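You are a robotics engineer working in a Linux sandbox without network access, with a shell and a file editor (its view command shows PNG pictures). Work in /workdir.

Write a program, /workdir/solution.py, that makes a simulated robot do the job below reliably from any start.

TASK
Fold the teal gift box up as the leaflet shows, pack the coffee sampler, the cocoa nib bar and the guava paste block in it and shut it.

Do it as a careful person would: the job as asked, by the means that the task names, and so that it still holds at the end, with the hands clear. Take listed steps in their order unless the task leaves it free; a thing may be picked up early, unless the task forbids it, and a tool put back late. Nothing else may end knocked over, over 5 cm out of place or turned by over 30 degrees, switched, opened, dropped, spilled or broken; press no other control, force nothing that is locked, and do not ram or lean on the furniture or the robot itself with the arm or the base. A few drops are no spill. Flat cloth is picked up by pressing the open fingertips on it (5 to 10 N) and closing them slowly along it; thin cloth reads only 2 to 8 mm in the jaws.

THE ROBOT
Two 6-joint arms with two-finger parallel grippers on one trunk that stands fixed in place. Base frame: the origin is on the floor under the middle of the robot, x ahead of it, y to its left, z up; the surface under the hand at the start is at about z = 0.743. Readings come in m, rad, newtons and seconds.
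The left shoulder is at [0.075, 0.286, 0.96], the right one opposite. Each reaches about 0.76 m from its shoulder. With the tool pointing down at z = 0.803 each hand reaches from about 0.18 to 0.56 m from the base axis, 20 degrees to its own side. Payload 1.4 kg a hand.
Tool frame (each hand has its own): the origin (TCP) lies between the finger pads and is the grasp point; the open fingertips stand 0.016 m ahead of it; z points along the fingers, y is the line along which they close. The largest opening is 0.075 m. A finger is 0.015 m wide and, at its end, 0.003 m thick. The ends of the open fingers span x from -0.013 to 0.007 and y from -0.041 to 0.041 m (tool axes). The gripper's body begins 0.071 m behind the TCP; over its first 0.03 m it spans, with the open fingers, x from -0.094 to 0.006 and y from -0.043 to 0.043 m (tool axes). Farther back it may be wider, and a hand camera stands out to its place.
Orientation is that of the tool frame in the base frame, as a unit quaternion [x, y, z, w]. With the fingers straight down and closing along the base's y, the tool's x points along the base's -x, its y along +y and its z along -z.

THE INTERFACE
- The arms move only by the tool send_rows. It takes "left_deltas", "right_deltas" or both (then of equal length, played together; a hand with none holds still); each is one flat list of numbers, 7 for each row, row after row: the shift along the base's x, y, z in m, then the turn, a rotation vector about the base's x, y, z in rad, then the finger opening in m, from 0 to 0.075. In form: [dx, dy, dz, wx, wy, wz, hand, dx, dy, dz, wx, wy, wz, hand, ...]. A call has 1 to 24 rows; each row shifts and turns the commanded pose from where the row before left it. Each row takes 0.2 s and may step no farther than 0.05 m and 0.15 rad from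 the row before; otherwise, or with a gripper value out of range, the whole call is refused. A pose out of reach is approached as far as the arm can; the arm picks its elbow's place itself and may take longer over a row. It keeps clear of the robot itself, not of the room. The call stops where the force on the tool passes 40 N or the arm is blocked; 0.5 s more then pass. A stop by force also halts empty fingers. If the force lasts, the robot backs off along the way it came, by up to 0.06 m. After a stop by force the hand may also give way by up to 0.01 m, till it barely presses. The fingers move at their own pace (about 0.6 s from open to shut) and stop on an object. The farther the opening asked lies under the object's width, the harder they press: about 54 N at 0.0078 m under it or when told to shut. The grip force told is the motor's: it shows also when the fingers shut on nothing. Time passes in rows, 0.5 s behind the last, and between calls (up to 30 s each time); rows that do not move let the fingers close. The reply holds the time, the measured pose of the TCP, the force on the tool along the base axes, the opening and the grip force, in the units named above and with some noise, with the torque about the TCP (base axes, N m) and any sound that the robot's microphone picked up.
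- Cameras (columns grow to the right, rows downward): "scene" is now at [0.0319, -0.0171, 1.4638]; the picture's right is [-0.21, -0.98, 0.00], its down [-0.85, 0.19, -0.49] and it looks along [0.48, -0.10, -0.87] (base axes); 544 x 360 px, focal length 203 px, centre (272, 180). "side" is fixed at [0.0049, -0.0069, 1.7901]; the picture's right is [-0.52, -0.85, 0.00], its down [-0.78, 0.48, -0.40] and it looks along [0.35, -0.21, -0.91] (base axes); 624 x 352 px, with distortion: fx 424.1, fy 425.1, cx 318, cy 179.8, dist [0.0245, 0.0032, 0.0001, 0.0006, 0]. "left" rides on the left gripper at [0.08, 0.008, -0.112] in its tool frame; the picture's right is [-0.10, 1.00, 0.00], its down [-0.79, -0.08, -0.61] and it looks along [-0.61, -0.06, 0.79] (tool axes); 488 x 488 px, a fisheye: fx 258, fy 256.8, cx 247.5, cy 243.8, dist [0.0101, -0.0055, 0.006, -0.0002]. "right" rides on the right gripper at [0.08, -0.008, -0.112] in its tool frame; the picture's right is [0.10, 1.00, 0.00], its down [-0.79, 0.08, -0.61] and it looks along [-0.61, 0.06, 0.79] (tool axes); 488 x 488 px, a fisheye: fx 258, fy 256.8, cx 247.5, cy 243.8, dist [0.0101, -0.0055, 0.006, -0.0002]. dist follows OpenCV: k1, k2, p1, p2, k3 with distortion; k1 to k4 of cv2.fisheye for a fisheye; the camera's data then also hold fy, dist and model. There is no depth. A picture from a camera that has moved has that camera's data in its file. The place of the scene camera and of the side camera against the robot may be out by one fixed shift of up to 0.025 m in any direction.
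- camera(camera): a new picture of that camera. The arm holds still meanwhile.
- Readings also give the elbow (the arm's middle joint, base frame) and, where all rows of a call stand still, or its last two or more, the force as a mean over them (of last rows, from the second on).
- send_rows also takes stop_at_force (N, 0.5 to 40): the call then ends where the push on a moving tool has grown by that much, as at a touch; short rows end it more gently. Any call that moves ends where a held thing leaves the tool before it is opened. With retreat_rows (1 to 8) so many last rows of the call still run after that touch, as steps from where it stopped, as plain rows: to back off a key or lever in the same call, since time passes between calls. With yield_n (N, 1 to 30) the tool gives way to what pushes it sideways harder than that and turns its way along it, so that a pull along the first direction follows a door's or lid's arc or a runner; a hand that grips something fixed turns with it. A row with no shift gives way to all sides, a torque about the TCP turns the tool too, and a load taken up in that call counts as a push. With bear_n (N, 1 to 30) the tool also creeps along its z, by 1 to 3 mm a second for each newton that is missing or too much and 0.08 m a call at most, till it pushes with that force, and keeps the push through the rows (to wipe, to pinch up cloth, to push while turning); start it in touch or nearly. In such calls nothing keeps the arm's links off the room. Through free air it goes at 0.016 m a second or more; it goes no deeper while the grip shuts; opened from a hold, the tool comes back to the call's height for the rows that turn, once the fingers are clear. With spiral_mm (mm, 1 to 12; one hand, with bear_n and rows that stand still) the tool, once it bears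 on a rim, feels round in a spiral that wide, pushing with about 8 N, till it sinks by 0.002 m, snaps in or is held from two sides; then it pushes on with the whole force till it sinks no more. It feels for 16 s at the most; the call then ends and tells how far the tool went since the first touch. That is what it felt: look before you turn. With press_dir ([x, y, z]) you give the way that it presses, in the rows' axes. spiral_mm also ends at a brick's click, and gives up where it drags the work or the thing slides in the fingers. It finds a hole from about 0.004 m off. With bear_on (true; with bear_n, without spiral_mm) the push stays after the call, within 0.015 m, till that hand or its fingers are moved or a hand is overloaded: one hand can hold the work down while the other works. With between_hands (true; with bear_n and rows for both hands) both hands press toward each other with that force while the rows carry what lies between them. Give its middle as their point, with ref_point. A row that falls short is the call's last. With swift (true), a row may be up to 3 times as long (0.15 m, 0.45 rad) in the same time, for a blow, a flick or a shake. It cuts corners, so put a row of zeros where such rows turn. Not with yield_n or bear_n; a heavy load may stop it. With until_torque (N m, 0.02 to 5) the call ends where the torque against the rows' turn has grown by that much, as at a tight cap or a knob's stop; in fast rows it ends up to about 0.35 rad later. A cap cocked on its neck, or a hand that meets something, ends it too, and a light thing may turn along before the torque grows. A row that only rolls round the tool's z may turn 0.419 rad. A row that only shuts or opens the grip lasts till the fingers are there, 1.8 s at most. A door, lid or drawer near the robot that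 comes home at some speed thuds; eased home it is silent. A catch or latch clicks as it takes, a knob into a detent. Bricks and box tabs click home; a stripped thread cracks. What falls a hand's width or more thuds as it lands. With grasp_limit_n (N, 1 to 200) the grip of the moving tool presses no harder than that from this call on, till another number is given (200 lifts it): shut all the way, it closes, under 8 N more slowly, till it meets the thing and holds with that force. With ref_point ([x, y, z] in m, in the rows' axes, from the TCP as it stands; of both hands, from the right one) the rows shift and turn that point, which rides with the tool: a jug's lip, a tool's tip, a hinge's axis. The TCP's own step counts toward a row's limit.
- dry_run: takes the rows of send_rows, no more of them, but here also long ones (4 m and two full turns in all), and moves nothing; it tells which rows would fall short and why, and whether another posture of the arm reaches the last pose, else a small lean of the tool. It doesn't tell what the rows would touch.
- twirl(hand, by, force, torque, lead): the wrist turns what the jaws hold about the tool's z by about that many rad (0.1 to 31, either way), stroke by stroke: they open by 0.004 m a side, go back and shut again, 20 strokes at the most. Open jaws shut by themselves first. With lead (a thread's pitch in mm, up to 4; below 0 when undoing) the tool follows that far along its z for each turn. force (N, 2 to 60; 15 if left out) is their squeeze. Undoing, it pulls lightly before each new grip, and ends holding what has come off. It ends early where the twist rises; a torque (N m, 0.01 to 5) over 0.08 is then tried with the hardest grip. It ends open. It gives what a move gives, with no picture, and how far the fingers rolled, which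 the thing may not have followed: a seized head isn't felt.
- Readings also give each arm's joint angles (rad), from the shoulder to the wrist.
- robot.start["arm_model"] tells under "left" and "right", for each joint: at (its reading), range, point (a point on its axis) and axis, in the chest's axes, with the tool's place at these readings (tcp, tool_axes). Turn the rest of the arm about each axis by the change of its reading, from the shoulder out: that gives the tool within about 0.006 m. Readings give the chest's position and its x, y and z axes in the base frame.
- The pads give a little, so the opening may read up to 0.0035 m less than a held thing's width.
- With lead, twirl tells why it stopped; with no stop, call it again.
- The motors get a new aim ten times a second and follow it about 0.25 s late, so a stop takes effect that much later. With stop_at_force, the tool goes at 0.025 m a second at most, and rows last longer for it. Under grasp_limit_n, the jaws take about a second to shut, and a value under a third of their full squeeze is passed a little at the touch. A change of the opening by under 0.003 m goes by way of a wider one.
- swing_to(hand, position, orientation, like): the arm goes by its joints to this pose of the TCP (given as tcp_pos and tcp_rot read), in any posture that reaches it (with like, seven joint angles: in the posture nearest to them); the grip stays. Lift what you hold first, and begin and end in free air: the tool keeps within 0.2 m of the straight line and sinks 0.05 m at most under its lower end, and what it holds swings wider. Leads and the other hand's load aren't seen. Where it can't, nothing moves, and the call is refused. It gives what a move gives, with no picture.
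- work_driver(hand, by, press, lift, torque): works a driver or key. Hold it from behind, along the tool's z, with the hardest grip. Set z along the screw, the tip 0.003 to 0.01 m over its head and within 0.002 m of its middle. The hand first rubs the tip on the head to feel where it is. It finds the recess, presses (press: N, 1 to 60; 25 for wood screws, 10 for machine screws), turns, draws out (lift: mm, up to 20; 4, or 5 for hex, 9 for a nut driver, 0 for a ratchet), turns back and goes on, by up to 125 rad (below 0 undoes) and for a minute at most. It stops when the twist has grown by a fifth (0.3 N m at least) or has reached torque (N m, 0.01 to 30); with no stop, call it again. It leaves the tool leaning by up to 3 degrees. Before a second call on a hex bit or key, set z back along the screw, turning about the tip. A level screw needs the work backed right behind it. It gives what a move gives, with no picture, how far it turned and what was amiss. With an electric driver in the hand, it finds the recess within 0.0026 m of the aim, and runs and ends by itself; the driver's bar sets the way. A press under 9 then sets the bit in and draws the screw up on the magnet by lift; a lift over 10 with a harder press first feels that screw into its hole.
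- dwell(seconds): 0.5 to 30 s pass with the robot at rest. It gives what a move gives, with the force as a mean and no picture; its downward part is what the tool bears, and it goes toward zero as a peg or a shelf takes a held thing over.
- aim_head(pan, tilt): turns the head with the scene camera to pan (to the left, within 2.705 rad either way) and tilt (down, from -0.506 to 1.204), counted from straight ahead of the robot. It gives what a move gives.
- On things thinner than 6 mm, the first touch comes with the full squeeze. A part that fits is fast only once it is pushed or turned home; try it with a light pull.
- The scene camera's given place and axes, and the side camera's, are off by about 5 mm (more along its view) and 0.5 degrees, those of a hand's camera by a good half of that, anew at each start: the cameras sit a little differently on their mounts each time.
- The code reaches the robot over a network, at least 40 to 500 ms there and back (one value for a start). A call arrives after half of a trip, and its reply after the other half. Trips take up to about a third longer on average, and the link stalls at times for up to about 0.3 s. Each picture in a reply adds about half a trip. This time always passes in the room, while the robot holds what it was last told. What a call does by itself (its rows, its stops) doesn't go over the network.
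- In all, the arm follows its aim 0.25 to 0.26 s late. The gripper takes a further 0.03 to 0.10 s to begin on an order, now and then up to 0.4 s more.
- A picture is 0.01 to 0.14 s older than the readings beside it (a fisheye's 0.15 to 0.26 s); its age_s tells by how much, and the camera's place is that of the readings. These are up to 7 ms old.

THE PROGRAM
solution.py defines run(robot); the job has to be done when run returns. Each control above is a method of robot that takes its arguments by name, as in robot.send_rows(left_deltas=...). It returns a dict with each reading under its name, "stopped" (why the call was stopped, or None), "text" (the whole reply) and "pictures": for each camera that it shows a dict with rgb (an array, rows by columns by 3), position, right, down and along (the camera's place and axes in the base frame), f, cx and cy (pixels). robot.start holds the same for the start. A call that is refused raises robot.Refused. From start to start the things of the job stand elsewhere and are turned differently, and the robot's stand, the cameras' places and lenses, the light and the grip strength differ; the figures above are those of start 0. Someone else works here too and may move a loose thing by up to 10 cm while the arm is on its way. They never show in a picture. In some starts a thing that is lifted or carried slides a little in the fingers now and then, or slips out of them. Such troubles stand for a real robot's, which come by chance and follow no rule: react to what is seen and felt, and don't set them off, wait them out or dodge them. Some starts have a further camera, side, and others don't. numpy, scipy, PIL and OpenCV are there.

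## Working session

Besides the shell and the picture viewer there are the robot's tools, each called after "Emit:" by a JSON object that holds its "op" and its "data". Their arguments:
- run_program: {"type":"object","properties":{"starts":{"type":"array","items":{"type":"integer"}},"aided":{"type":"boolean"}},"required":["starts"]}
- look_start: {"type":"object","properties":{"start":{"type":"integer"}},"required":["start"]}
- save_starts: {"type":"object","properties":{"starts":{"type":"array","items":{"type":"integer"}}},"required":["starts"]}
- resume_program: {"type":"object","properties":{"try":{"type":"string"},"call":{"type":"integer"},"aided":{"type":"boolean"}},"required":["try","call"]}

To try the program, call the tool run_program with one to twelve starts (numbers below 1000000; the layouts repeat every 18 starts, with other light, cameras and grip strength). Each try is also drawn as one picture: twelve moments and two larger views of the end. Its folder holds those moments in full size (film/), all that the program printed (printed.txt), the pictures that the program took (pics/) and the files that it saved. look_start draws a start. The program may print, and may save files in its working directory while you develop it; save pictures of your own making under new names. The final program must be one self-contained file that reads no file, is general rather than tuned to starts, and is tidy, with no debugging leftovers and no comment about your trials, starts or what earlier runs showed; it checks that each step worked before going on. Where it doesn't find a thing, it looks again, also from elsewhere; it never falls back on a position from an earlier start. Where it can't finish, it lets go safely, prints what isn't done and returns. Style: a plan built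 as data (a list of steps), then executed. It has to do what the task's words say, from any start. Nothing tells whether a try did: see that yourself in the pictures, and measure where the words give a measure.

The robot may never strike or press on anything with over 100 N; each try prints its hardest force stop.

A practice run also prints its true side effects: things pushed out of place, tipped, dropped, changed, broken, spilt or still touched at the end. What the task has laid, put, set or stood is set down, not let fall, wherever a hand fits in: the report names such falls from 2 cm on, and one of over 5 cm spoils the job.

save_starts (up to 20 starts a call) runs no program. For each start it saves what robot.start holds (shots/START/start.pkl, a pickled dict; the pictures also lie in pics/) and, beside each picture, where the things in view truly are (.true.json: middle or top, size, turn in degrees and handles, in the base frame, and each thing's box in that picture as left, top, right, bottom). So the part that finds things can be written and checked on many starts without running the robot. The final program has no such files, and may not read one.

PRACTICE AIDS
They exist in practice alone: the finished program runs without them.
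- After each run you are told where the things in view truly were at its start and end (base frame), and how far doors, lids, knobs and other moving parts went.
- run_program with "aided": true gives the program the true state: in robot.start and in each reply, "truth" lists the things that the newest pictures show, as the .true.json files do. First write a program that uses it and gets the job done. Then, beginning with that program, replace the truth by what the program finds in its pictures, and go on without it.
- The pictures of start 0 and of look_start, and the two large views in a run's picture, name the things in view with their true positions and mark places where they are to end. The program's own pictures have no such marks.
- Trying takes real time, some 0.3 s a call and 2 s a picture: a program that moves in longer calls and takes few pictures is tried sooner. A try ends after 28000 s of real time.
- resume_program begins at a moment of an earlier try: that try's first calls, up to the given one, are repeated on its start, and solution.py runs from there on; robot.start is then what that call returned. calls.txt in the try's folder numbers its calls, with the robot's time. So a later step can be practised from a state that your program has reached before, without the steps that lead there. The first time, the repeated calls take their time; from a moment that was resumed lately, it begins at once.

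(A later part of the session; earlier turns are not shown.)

View /workdir/pics/a.png

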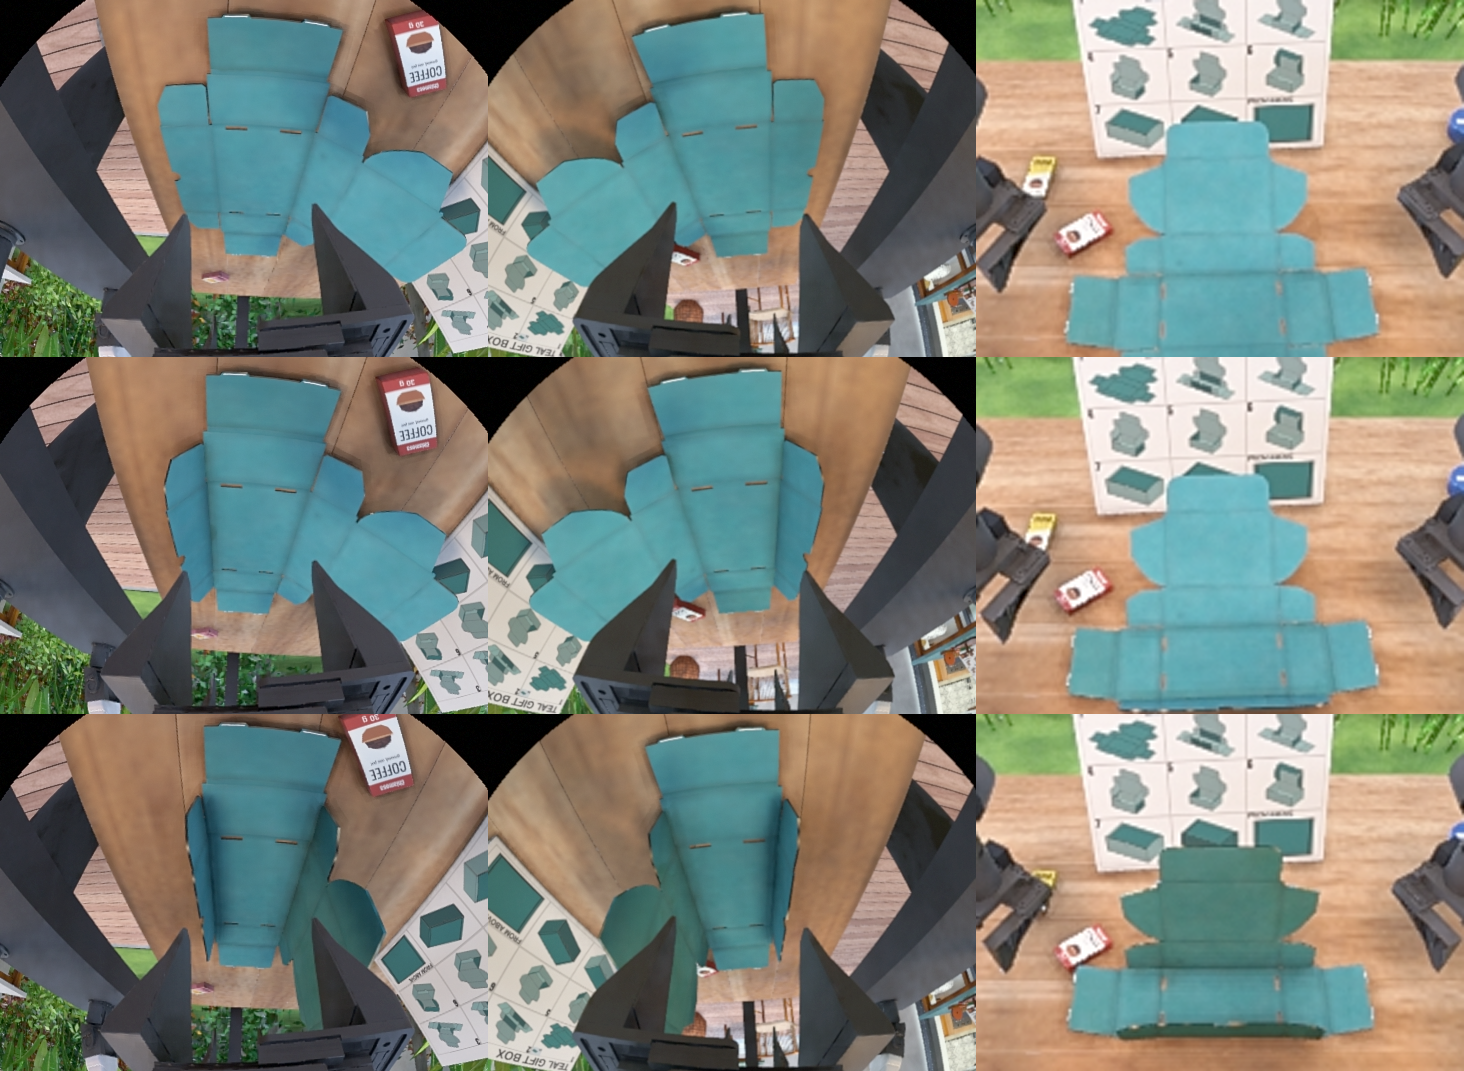

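View /workdir/pics/b.png

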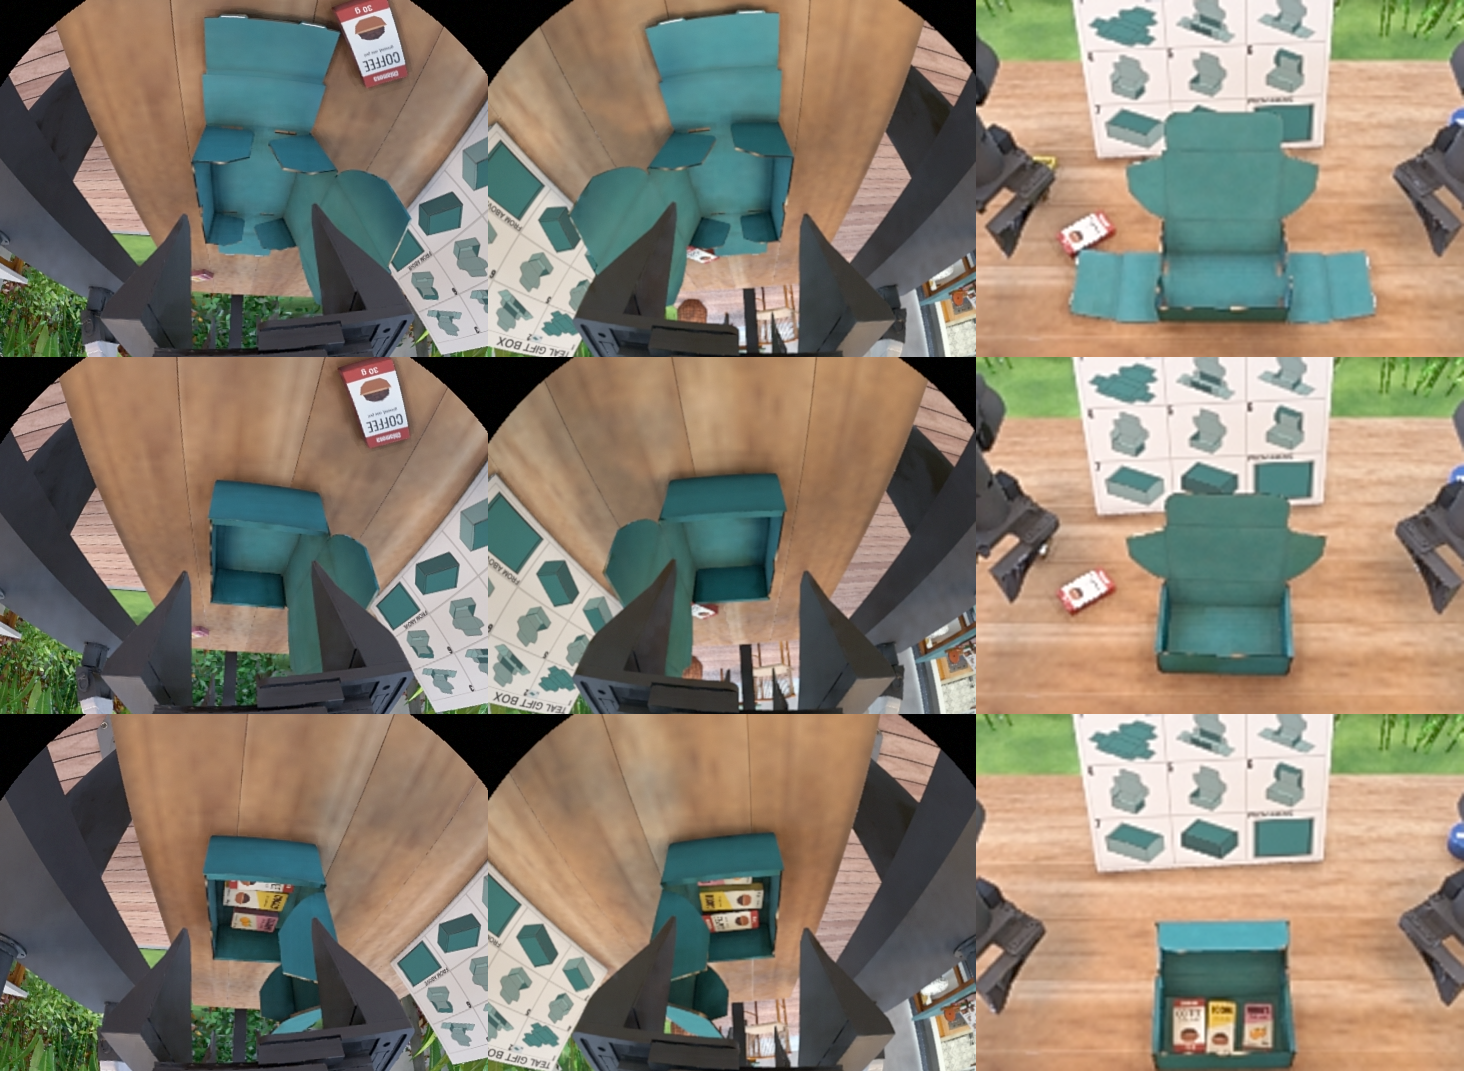

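```bash
cd /workdir; ls; wc -l src/*.py dev/*.py | tail -80; cat src/a_core.py
```

```text
__pycache__
dev
geo.py
pics
runs
shots
solution.py
src
start0
summ.py
   257 src/a_core.py
   206 src/b_see.py
    60 src/c_job.py
    21 src/d_steps.py
    29 dev/calib.py
    22 dev/cam.py
    65 dev/dbg.py
    26 dev/e1.py
    38 dev/e10.py
    37 dev/e11.py
    10 dev/e12.py
    22 dev/e13.py
    25 dev/e14.py
    27 dev/e15.py
    19 dev/e16.py
    12 dev/e17.py
    19 dev/e18.py
    23 dev/e19.py
    21 dev/e2.py
    35 dev/e20.py
    16 dev/e21.py
    12 dev/e22.py
     6 dev/e23.py
    27 dev/e24.py
    44 dev/e25.py
    26 dev/e26.py
     9 dev/e27.py
    27 dev/e28.py
     7 dev/e29.py
    19 dev/e3.py
    53 dev/e30.py
    25 dev/e4.py
    28 dev/e5.py
    35 dev/e6.py
    33 dev/e7.py
    22 dev/e8.py
    22 dev/e9.py
     7 dev/env.py
    24 dev/fing.py
    24 dev/fitk.py
    53 dev/flat.py
    14 dev/fr.py
    35 dev/kin.py
    50 dev/lib0.py
    87 dev/lib1.py
   101 dev/lib2.py
    20 dev/rect.py
   175 dev/rep.py
    50 dev/s1.py
    56 dev/s2.py
    77 dev/s3.py
    42 dev/s4.py
   128 dev/s5.py
    28 dev/stub.py
    15 dev/t1.py
    34 dev/t2.py
    21 dev/t3.py
    19 dev/t9.py
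    12 dev/top.py
    27 dev/v.py
  2484 total
import re
from collections import namedtuple

import cv2
import numpy as np
from scipy.ndimage import map_coordinates
from scipy.spatial.transform import Rotation

# Lengths are in mm and the angles of poses and creases in degrees, except inside the arm model.
HANDS = ('left', 'right')
SIDE = {'left': -1, 'right': 1}
OTHER = {'left': 'right', 'right': 'left'}
TABLE = 743.0


class Trouble(Exception):
    """A step did not work out."""


# ---------------------------------------------------------------- rotations

def turn(w):
    return cv2.Rodrigues(np.asarray(w, float))[0]


def turn_of(R):
    return Rotation.from_matrix(R).as_rotvec()


def rot_x(deg):
    return turn([np.radians(deg), 0, 0])


def rot_y(deg):
    return turn([0, np.radians(deg), 0])


def rot_z(deg):
    return turn([0, 0, np.radians(deg)])


def wrap(deg):
    return (deg + 180) % 360 - 180


def sin(deg):
    return np.sin(np.radians(deg))


def cos(deg):
    return np.cos(np.radians(deg))


# ---------------------------------------------------------------- the arms

DOWN = np.diag([-1.0, 1, -1])
FLANGE = np.array([[0, 0, 1.0], [0, 1, 0], [-1, 0, 0]])
UPPER_ARM, FOREARM, WRIST = 264.0, np.array([245.0, 0, 60]), 74.1
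TCP = np.array([44, 0, 166.3])
LIMITS = np.array([[-2.58, 3.02], [-1.535, 2.059], [0.035, 3.054],
                   [-1.535, 1.535], [0.035, 3.106], [-2.059, 2.059]])
STIFFNESS = np.array([80, 80, 80, 10, 10, 10]) * 1e3      # N mm / rad
STICTION = np.array([4, 12, 9, 7, 7, 4]) * 1e-3           # rad


def arm_foot(hand):
    return np.array([60, -300 * SIDE[hand], 960.0])


def forward(hand, q):
    """The tool's place and axes, and a point and the axis of each joint."""
    s, foot = SIDE[hand], arm_foot(hand)
    R1 = turn([0, 0, s * q[0]])
    shoulder = foot + 20 * R1[:, 0]
    R2 = R1 @ turn([0, q[1], 0])
    elbow = shoulder + UPPER_ARM * R2[:, 2]
    R3 = R2 @ turn([0, q[2] - np.pi / 2, 0])
    bend = elbow + R3 @ FOREARM
    R4 = R3 @ turn([0, q[3], 0])
    wrist = bend + WRIST * R4[:, 0]
    R5 = R4 @ turn([0, 0, -s * (q[4] - np.pi / 2)])
    R = R5 @ turn([s * q[5], 0, 0]) @ FLANGE
    points = np.array([foot, shoulder, elbow, bend, wrist, wrist])
    axes = np.array([[0, 0, s], R1[:, 1], R1[:, 1], R1[:, 1], -s * R4[:, 2], s * R5[:, 0]])
    return wrist + R @ TCP, R, points, axes


def inverse(hand, p, R):
    """Joint angles for a tool pose, and how far they are from the nearest limit."""
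    s = SIDE[hand]
    wrist = p - R @ TCP - arm_foot(hand)
    bearing = np.arctan2(wrist[1], wrist[0])
    R1 = turn([0, 0, bearing])
    z = R1.T @ R[:, 2]
    swing = np.arcsin(np.clip(z[1], -1, 1))
    pitch = np.arctan2(-z[2], z[0])
    pitch += 2 * np.pi * (pitch < -1.5)
    u = np.hypot(wrist[0], wrist[1]) - 20 - WRIST * np.cos(pitch)
    v = wrist[2] + WRIST * np.sin(pitch)
    fore = np.linalg.norm(FOREARM)
    c = (u * u + v * v - UPPER_ARM ** 2 - fore ** 2) / (2 * UPPER_ARM * fore)
    e = np.arccos(np.clip(c, -1, 1))
    q2 = np.arctan2(u, v) - np.arctan2(fore * np.sin(e), UPPER_ARM + fore * np.cos(e))
    q3 = e + np.arctan2(FOREARM[2], FOREARM[0])
    rest = (R1 @ turn([0, pitch, 0]) @ turn([0, 0, swing])).T @ R @ FLANGE.T
    q = np.array([s * bearing, q2, q3, pitch - q2 - q3 + np.pi / 2, np.pi / 2 - s * swing,
                  s * np.arctan2(rest[2, 1], rest[1, 1])])
    return q, min((q - LIMITS[:, 0]).min(), (LIMITS[:, 1] - q).min(), 3 * (1 - c))


def weight_torques(hand, q):
    """Rough torques (N m) of the arm's own weight about its joints."""
    p, R, points, axes = forward(hand, q)
    lumps = [((points[1] + points[2]) / 2, 1.0, 1), (points[2], 0.4, 1), ((points[2] + points[3]) / 2, 0.7, 2),
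             (points[3], 0.4, 2), (points[4], 0.4, 3), (p - R @ [30, 0, 110], 0.7, 5)]
    return sum((np.cross(at - points, [0, 0, -9.81e-3 * kg]) * axes).sum(1) * (np.arange(6) <= last)
               for at, kg, last in lumps)


# The parts of an arm's error vector, with their usual values and spreads.
ZEROS, SAG, FOOT_SHIFT, FOOT_TILT, EYE_SHIFT, EYE_TILT = (slice(a, b) for a, b in (
    (0, 6), (6, 9), (9, 12), (12, 15), (15, 18), (18, 21)))
SCALE = 21
ARM_USUAL = np.r_[[0] * 6, [0.0015] * 3, [0] * 3, 0, -0.01, 0, [0] * 6, -0.007]
ARM_SPREAD = np.r_[[0.012] * 3, 0.035, 0.035, 0.06, [0.001] * 3, [6] * 3, [0.008] * 3, [2.5] * 3, [0.005] * 3, 0.004]


def joint_errors(errors, torques):
    return errors[ZEROS] + np.r_[0, errors[SAG] * torques[1:4], 0, 0]


def true_pose(hand, q, errors, torques):
    p, R = forward(hand, q + joint_errors(errors, torques))[:2]
    tilt, foot = turn(errors[FOOT_TILT]), arm_foot(hand)
    return tilt @ (p - foot) * (1 + errors[SCALE]) + foot + errors[FOOT_SHIFT], tilt @ R


def joints_for(hand, p, R, errors):
    """The joint readings at which the tool truly has this pose, and their margin to the limits."""
    tilt, foot = turn(errors[FOOT_TILT]), arm_foot(hand)
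    q, margin = inverse(hand, tilt.T @ (p - foot - errors[FOOT_SHIFT]) / (1 + errors[SCALE]) + foot, tilt.T @ R)
    q = q - joint_errors(errors, weight_torques(hand, q))
    return q, min(margin + 0.05, (q - LIMITS[:, 0]).min(), (LIMITS[:, 1] - q).min())


# A waypoint: the TCP's place and axes, the opening, the force to exert and its point in tool axes.
Way = namedtuple('Way', 'p R grip push point', defaults=(np.zeros(3), np.zeros(3)))


def fingertip(opening, finger):
    """A fingertip in tool axes; finger is +1 or -1 along the tool's y, or 0 for the middle."""
    return np.array([-2.5, finger * opening / 2, 16])


class Arms:
    """Moves the hands through waypoints, allowing for the arms' errors, stiction and softness."""

    def __init__(self, robot):
        self.robot = robot
        self.reply = dict(robot.start)
        self.errors = {h: ARM_USUAL for h in HANDS}
        self.sent, self.joints, self.slack, self.way = {}, {}, {}, {}
        self.trim = {h: np.zeros(3) for h in HANDS}
        self.heard = 0
        for h in HANDS:
            self.restart(h, min(self.opening(h), 75))

    def reading(self, hand):
        return (np.array(self.reply[hand + '_tcp_pos']) * 1e3,
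                Rotation.from_quat(self.reply[hand + '_tcp_rot']).as_matrix())

    def opening(self, hand):
        return self.reply[hand + '_grip_width'] * 1e3

    def pose(self, hand):
        q = inverse(hand, *self.reading(hand))[0]
        return true_pose(hand, q, self.errors[hand], weight_torques(hand, q))

    def restart(self, hand, grip):
        self.sent[hand] = self.reading(hand)
        self.joints[hand] = inverse(hand, *self.sent[hand])[0]
        self.slack[hand] = np.zeros(6)
        self.way[hand] = Way(*self.pose(hand), grip)

    def reaches(self, hand, way, margin=0.03):
        return joints_for(hand, way.p, way.R, self.errors[hand])[1] > margin

    def rows(self, hand, ways):
        (p, R), rows = self.sent[hand], []
        for way in ways:
            self.trim[hand] *= np.exp(-np.linalg.norm(way.p - self.way[hand].p) / 150)
            self.way[hand] = way
            q = joints_for(hand, way.p + self.trim[hand], way.R, self.errors[hand])[0]
            self.slack[hand] = np.clip(self.slack[hand] + 10 * (q - self.joints[hand]), -STICTION, STICTION)
            self.joints[hand] = q
            tcp, axes_now, points, axes = forward(hand, q)
            give = np.cross(axes, tcp + axes_now @ way.point - points) @ way.push / STIFFNESS
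            aim = np.clip(q + self.slack[hand] + give, LIMITS[:, 0] + 0.01, LIMITS[:, 1] - 0.01)
            p_next, R_next = forward(hand, aim)[:2]
            shift, spin = p_next - p, turn_of(R_next @ R.T)
            share = min(1, 49 / (np.linalg.norm(shift) + 1e-9), 0.149 / (np.linalg.norm(spin) + 1e-9))
            rows += [*(shift * share / 1e3), *(spin * share), np.clip(way.grip, 0, 75) / 1e3]
            p, R = p + shift * share, turn(spin * share) @ R
        self.sent[hand] = (p, R)
        return [float(x) for x in rows]

    def move(self, paths, step=30, carrying=False, **options):
        """Plays {hand: waypoints}, the hands' n-th waypoints together."""
        dense = {h: [self.way[h]] for h in paths}
        for i in range(max(map(len, paths.values()))):
            ends = {h: (dense[h][-1], path[min(i, len(path) - 1)]) for h, path in paths.items()}
            n = 1 + int(max(max(np.linalg.norm(b.p - a.p) / step, np.linalg.norm(turn_of(b.R @ a.R.T)) / min(0.11, step / 150),
                                np.linalg.norm(b.push - a.push) / 8) for a, b in ends.values()))
            for h, (a, b) in ends.items():
                spin = turn_of(b.R @ a.R.T)
                dense[h] += [Way(a.p + (b.p - a.p) * t, turn(spin * t) @ a.R, b.grip,
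                                 a.push + (b.push - a.push) * t, a.point + (b.point - a.point) * t)
                             for t in np.arange(1, n + 1) / n]
        for h in paths:
            if not all(self.reaches(h, way, -0.02) for way in dense[h][1:]):
                log('unreachable', [(i, way.p.round(), joints_for(h, way.p, way.R, self.errors[h])[0].round(2).tolist()) for i, way in enumerate(dense[h]) if not self.reaches(h, way, -0.02)][:2], len(dense[h]))  #D
                raise Trouble(f'the {h} hand cannot reach')
        dense = {h: ways[1:] for h, ways in dense.items()}
        while dense[h]:
            self.reply = self.robot.send_rows(**{h + '_deltas': self.rows(h, dense[h][:24]) for h in dense}, **options)
            self.heard += self.reply['text'].count('click')
            stop, done = self.reply['stopped'], 24
            short = [h for h in dense if h + ' hand out of reach' in self.reply['text']]
            if stop or short:
                dense = {**{h: [self.way[h]] * len(dense[[*dense][0]]) for h in HANDS}, **dense}
                for h in HANDS if stop else short:
                    self.restart(h, self.way[h].grip)
                if short or carrying or 'left the tool' not in stop:
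                    raise Trouble(stop or f'the {short[0]} hand fell short')
                done = int(re.search(r'row (\d+)', self.reply['text'])[1])
            dense = {h: ways[done:] for h, ways in dense.items()}

    def miss(self, hand, way):
        """From where a waypoint's fingertip is to where it should be."""
        p, R = self.pose(hand)
        return way.p + way.R @ way.point - p - R @ way.point

    def correct(self, *hands, most=15):
        """Adds what the hands now miss their waypoints by to their later aims."""
        for h in hands:
            self.trim[h] = np.clip(self.trim[h] + self.miss(h, self.way[h]), -most, most)

    def settle(self, *hands, within=1.5, most=15):
        """Aims further until the hands have got to their last waypoints."""
        for _ in range(3):
            if max(np.linalg.norm(self.miss(h, self.way[h])) for h in hands) < within:
                break
            self.correct(*hands, most=most)
            self.move({h: [self.way[h]] for h in hands})

    def wait(self, seconds):
        self.reply = self.robot.dwell(seconds=seconds)
```

```bash
cd /workdir; cat src/b_see.py src/c_job.py src/d_steps.py
```

```text
# ---------------------------------------------------------------- cameras

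class View:
    """A picture with the place and axes of its camera."""

    def __init__(self, data):
        self.lens = {key: data.get(key) for key in ('f', 'fy', 'cx', 'cy', 'dist', 'model')}
        self.at = np.array(data['position']) * 1e3
        self.axes = np.array([data['right'], data['down'], data['along']], float).T
        self.rgb = cv2.GaussianBlur(np.asarray(data['rgb'], np.float32), (0, 0), 0.7)
        red, green, blue = self.rgb.transpose(2, 0, 1)
        self.teal = (np.minimum(green, blue) - red) / (red + green + blue + 30)

    def project(self, points, at=None, axes=None):
        q = (points - (self.at if at is None else at)) @ (self.axes if axes is None else axes)
        lens = self.lens
        if lens['model'] == 'fisheye':
            r = np.hypot(q[..., 0], q[..., 1]) + 1e-9
            angle = np.arctan2(r, q[..., 2])
            bounded = np.minimum(angle, 1.6) ** 2
            xy = q[..., :2] * (angle * np.polyval([*lens['dist'][::-1], 1], bounded) / r)[..., None]
        else:
            xy = q[..., :2] / np.maximum(q[..., 2:], 1)
        return xy * [lens['f'], lens['fy'] or lens['f']] + [lens['cx'], lens['cy']]

    def sample(self, image, pixels):
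        return map_coordinates(image, [pixels[..., 1], pixels[..., 0]], order=1, cval=0)


# ---------------------------------------------------------------- the blank

# The box's frame: the origin is on the table under the middle of the base, X runs to the right,
# Y towards the lid and Z up. This is the right half of the flat blank's outline.
HALF_OUTLINE = [(0, -115.5), (7, -118.5), (10, -125.3), (94, -125.3), (94, -124), (126, -122), (150, -107.5),
                (150, -67), (147, -64), (147, -62.5), (162, -62.5), (162, -58.7), (230, -56), (230, 56),
                (162, 58.7), (162, 62.5), (147, 62.5), (147, 64), (150, 67), (150, 107.5), (126, 122), (94, 124),
                (90, 128.5), (99, 131.5), (110, 137.5), (120, 147), (128, 157), (141, 179), (141, 219),
                (86.5, 238.5), (86.5, 245), (81, 246), (81, 286), (78.5, 295), (72, 301.5), (63, 304), (0, 304)]
OUTLINE = np.array(HALF_OUTLINE + [(-x, y) for x, y in HALF_OUTLINE[-2:0:-1]], float)


def oblong(x0, x1, y0, y1):
    return [(x0, y0), (x1, y0), (x1, y1), (x0, y1)]


def make_panels():
    """Each panel's parent, a point and the axis of its crease, and its outline in the flat blank."""
    tuck = [(81, 247), (81, 286), (78.5, 295), (72, 301.5), (63, 304)]
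    ear = [(96, 64), (147, 64), (150, 67), (150, 107.5), (126, 122), (96, 124)]
    wing = [(88, 128.5), (99, 131.5), (110, 137.5), (120, 147), (128, 157), (141, 179), (141, 219), (88, 238)]
    panels = {'base': (None, None, None, oblong(-97, 97, -60.5, 60.5)),
              'front': ('base', (0, -61.5), (-1, 0, 0), oblong(-94, 94, -125.3, -62.5)),
              'back': ('base', (0, 61.5), (1, 0, 0), oblong(-94, 94, 62.5, 125.6)),
              'lid': ('back', (0, 126.6), (1, 0, 0), oblong(-86.3, 86.3, 127.6, 245.1)),
              'tuck': ('lid', (0, 246.1), (1, 0, 0), tuck + [(-x, y) for x, y in tuck[::-1]])}
    for hand, s in SIDE.items():
        for name, parent, crease, outline in (
                ('front ear', 'front', 95, [(x, -y) for x, y in ear[::-1]]), ('back ear', 'back', 95, ear),
                ('wing', 'lid', 87.2, wing), ('outer', 'base', 98.1, oblong(99, 162.2, -62.5, 62.5)),
                ('top', f'{hand} outer', 163.2, oblong(164, 169.2, -58.7, 58.7)),
                ('inner', f'{hand} top', 170, [(171, -58.7), (230, -56), (230, 56), (171, 58.7)])):
            panels[f'{hand} {name}'] = (parent, (s * crease, 0), (0, -s, 0), [(s * x, y) for x, y in outline[::s]])
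    return panels


PANELS = make_panels()


def folded(folds):
    """For each panel, the turn and the shift that take its flat points (Z = 0 in the card's middle) to the box's frame."""
    frames = {'base': (np.eye(3), np.array([0, 0, 1.5]))}
    for name, (parent, crease, axis, _) in list(PANELS.items())[1:]:
        (R, t), bend = frames[parent], turn(np.radians(folds.get(name, 0)) * np.array(axis))
        frames[name] = (R @ bend, t + R @ (np.eye(3) - bend) @ [*crease, 0])
    return frames


def edge_points(polygon, step=4):
    """Points along an anticlockwise polygon's sides, and the outward normal at each."""
    points, normals = [], []
    for a, b in zip(polygon, np.roll(polygon, -1, 0)):
        length = np.linalg.norm(b - a)
        n = int(length / step) if length >= 6 else 0
        points += [a + (b - a) * (i + 0.5) / n for i in range(n)]
        normals += [np.array([b[1] - a[1], a[0] - b[0]]) / length] * n
    return np.array(points), np.array(normals)


def frame(place):
    """Origin and axes of a frame on the table, given as x, y and turn."""
    return np.array([place[0], place[1], TABLE]), rot_z(place[2])


def search_blank(view):
    """The flat blank's rough place, from matching its shape to the table as seen from above."""
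    cell, size = 6, 55
    x, y = np.meshgrid(np.arange(-200, 1000, cell), np.arange(-700, 700, cell))
    teal = view.sample(view.teal, view.project(np.stack([x, y, np.full_like(x, TABLE)], -1)))
    votes = (teal > 0.08).astype(np.float32) - (teal < -0.06)
    best = (-np.inf, None)
    for yaw in range(-180, 180, 3):
        shape = np.zeros((2 * size + 1,) * 2, np.float32)
        cv2.fillPoly(shape, [np.int32(np.round(OUTLINE @ rot_z(yaw)[:2, :2].T / cell + size))], 1)
        shape = 2 * shape - cv2.dilate(shape, np.ones((9, 9)))
        match = cv2.matchTemplate(votes, shape, cv2.TM_CCORR) / np.abs(shape).sum()
        i, j = np.unravel_index(match.argmax(), match.shape)
        if match[i, j] > best[0]:
            best = (match[i, j], np.array([x[i + size, j + size], y[i + size, j + size], yaw], float))
    return best


def teal_edges(view, pixels, normals, reach):
    """How far along each normal the nearest change from teal to wood lies, and where there is one."""
    offsets = np.arange(-reach - 3, reach + 3.01, 0.5)
    v = view.sample(view.teal, pixels[:, None] + offsets[:, None] * normals[:, None])
    drop = np.where((v[:, :-12] > 0.07) & (v[:, 12:] < -0.05), v[:, 4:-8] - v[:, 8:-4], 0)
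    k = drop.argmax(1)
    window = v[np.arange(len(k))[:, None], k[:, None] + np.arange(13)]
    share = np.clip((window - window[:, -1:]) / (window[:, :1] - window[:, -1:] + 1e-6), 0, 1)
    return offsets[k] + share[:, 1:].sum(1) * 0.5 + 0.25, drop.max(1) > 0.06


def fit_camera(view, at, axes, spread, reaches):
    """The camera's shift and tilt against the flat blank, their covariance and the count of edge points that fit."""
    points, outward = edge_points(OUTLINE)
    points, outward = np.c_[points, np.full(len(points), 3)], np.c_[outward, np.zeros(len(points))]
    prior, change = np.linalg.inv(spread), np.zeros(6)

    def project(d, what=points):
        return view.project(what, at + d[:3], turn(d[3:]) @ axes)

    for reach in reaches:
        pixels = project(change)
        along = project(change, points + np.cross([0, 0, 1], outward)) - pixels
        normals = along[:, ::-1] * [1, -1] / (np.linalg.norm(along, axis=1)[:, None] + 1e-9)
        normals *= np.sign(((project(change, points + outward) - pixels) * normals).sum(1))[:, None]
        miss, seen = teal_edges(view, pixels, normals, reach)
        slope = np.stack([((project(change + d) - pixels) * normals).sum(1) / 1e-4 for d in np.eye(6) * 1e-4], 1)
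        miss, slope, step = miss[seen], slope[seen], np.zeros(6)
        for _ in range(6):
            weight = 0.4 / (1 + ((miss - slope @ step) / max(reach / 4, 0.6)) ** 2) ** 2
            information = slope.T @ (slope * weight[:, None]) + prior
            step = np.linalg.solve(information, slope.T @ (weight * miss) - prior @ change)
        change = change + step
    good = np.abs(miss - slope @ step) < 1
    return change, np.linalg.inv(information), good.sum(), good.mean() if len(good) else 0


class Sight:
    """Keeps the box's place and the errors of the arms and cameras, as one Kalman filter."""

    PART = {'box': slice(0, 3), 'scene': slice(3, 9), 'left': slice(9, 31), 'right': slice(31, 53)}
    JITTER = np.diag([1.0] * 3 + [0.004] * 3) ** 2

    def __init__(self, arms):
        self.arms = arms
        self.state = np.r_[np.zeros(9), ARM_USUAL, ARM_USUAL]
        self.spread = np.diag(np.r_[1, 1, 1, [13] * 3, [0.008] * 3, ARM_SPREAD, ARM_SPREAD]) ** 2
        self.place = self.state[self.PART['box']]
        self.folds = dict.fromkeys(list(PANELS)[1:], 0.0)
        arms.errors = {h: self.state[self.PART[h]] for h in HANDS}

    def take(self, camera):
        """A new view, and a function that gives its camera's true pose for a state."""
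        view = View(self.arms.robot.camera(camera=camera)['pictures'][camera])
        at, axes, part = view.at, view.axes, self.PART[camera]
        if camera == 'scene':
            def pose(state):
                return at + state[part][:3], turn(state[part][3:]) @ axes
        else:
            p, R = self.arms.reading(camera)
            q = inverse(camera, p, R)[0]
            torques = weight_torques(camera, q)

            def pose(state):
                e = state[part]
                p_true, R_true = true_pose(camera, q, e, torques)
                return p_true + R_true @ (R.T @ (at - p) + e[EYE_SHIFT]), R_true @ turn(e[EYE_TILT]) @ R.T @ axes
        view.at, view.axes = pose(self.state)
        return view, pose

    def box_moved(self, mm, deg):
        self.spread[:3] = self.spread[:, :3] = 0
        self.spread[:3, :3] = np.diag([mm, mm, deg]) ** 2

    def learn(self, view, pose):
        """Improves the state from a view of the flat blank. False if the view doesn't fit."""
        def in_box(state):
            (origin, B), (at, axes) = frame(state[:3]), pose(state)
            return B.T @ (at - origin), B.T @ axes

        at, axes = in_box(self.state)
        nudged = [in_box(self.state + d) for d in np.eye(len(self.state)) * 1e-4]
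        H = np.array([np.r_[p - at, turn_of(R @ axes.T)] for p, R in nudged]).T / 1e-4
        expected = H @ self.spread @ H.T + self.JITTER
        change, left, count, share = fit_camera(view, at, axes, expected, (35, 25, 15, 8, 5, 3, 3))
        gain = self.spread @ H.T @ np.linalg.inv(expected)
        self.note = (count, round(share, 2), change[:3].round(1), np.degrees(change[3:]).round(1))
        if count < 40 or share < 0.6:
            return False
        self.state += gain @ change
        self.spread -= gain @ (expected - left) @ gain.T
        view.at, view.axes = pose(self.state)
        return True


# ---------------------------------------------------------------- the job

class Job:
    def __init__(self, robot):
        self.robot = robot
        self.arms = Arms(robot)
        self.sight = Sight(self.arms)

    def way(self, hand, X, Y, Z, lean=0, roll=0, nod=0, yaw=0, gap=0, finger=0, push=(0, 0, 0), grip=None,
            place=None, floor=0):
        """A waypoint for a fingertip in the box's frame, with X counted towards the hand's own side.

        At roll 0 the fingers close along X, at roll 90 along Y; finger +1 is the outer or the far one.
        With lean the wrist goes to the hand's own side, with nod away from the lid.
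        """
        s = SIDE[hand]
        origin, B = frame(self.sight.place if place is None else place)
        R = B @ rot_z(s * yaw) @ rot_x(nod) @ rot_y(s * lean) @ rot_z(90 + s * roll) @ DOWN
        point = fingertip(gap, -s * finger)
        p = origin + B @ [s * X, Y, Z] - R @ point
        lowest = p[2] + R[2] @ fingertip(0, 0) - np.abs(R[2, :2]) @ [6.5, gap / 2 + 2]
        p[2] += max(TABLE + floor - lowest, 0)
        return Way(p, R, gap if grip is None else grip, B @ np.multiply(push, [s, 1, 1]), point)

    def behind(self, hand, panel, spot, folds, force=0, off=4.5, **how):
        """A waypoint for a fingertip on the outer face of a panel, at a spot of the flat blank, pushing it."""
        mirror = np.array([SIDE[hand], 1, 1])
        R, t = folded({**self.sight.folds, **folds})[panel]
        return self.way(hand, *(mirror * (R @ (mirror * [*spot, -off]) + t)), push=mirror * R[:, 2] * force, **how)

    def tip(self, hand, finger=0):
        """Where a fingertip is, in the terms of way()."""
        s = SIDE[hand]
        (origin, B), (p, R) = frame(self.sight.place), self.arms.pose(hand)
        return B.T @ (p + R @ fingertip(self.arms.opening(hand), -s * finger) - origin) * [s, 1, 1]

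    def go(self, hand, *ways, **options):
        return self.arms.move({hand: ways}, **options)

    def both(self, *specs, **options):
        """Both hands through mirrored waypoints."""
        return self.arms.move({h: [self.way(h, *at, **how) for at, how in specs] for h in HANDS}, **options)

    def park(self):
        self.both(((290, 0, 200), dict(gap=75, place=(300, 0, -90))), step=45)

    def find_blank(self):
        self.robot.aim_head(pan=0, tilt=1.05)
        view, pose = self.sight.take('scene')
        match, self.sight.place[:] = search_blank(view)
        self.sight.box_moved(25, 4)
        self.sight.learn(view, pose)

    def calibrate(self, specs, place=None):
        for at, how in specs:
            self.both((at, dict(gap=75, place=place, **how)), step=45)
            for h in HANDS:
                self.sight.learn(*self.sight.take(h))


def pinch_up(job, hand, X, Y, span, rise, hold=0, **how):
    """Starts a flat flap: one fingertip holds the card behind the crease, the other takes the flap's edge along."""
    def at(Z, press=0, share=0, gap=75, grip=75):
        tilt = {key: -np.sign(value) * 2.3 * (share == 0) + value * share for key, value in rise.items()}
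        return job.way(hand, X, Y, Z, gap=gap, grip=grip, push=(0, 0, -press), floor=-9, **how, **tilt)

    job.go(hand, at(90), at(20))
    job.go(hand, at(9), step=10)
    job.arms.settle(hand)
    job.go(hand, at(-1), at(-1), at(3, 22), step=10)
    rep(job, 'land', hand, how['finger'])  #D
    job.go(hand, at(3, 22, 0, span, 0), at(3, 22, 0, span, 0), grasp_limit_n=15)
    rep(job, 'shut', hand, how['finger'])  #D
    job.go(hand, at(3, 22, 1, span, 0))
    rep(job, 'risen', hand, how['finger'])  #D
    if hold:
        job.arms.wait(hold)
    job.go(hand, at(4, 5, 1, span), at(6, 0, 0.9), at(12, 0, 0.5), at(50, 0, 0.3))
    rep(job, 'rest', hand, how['finger'])  #D
```

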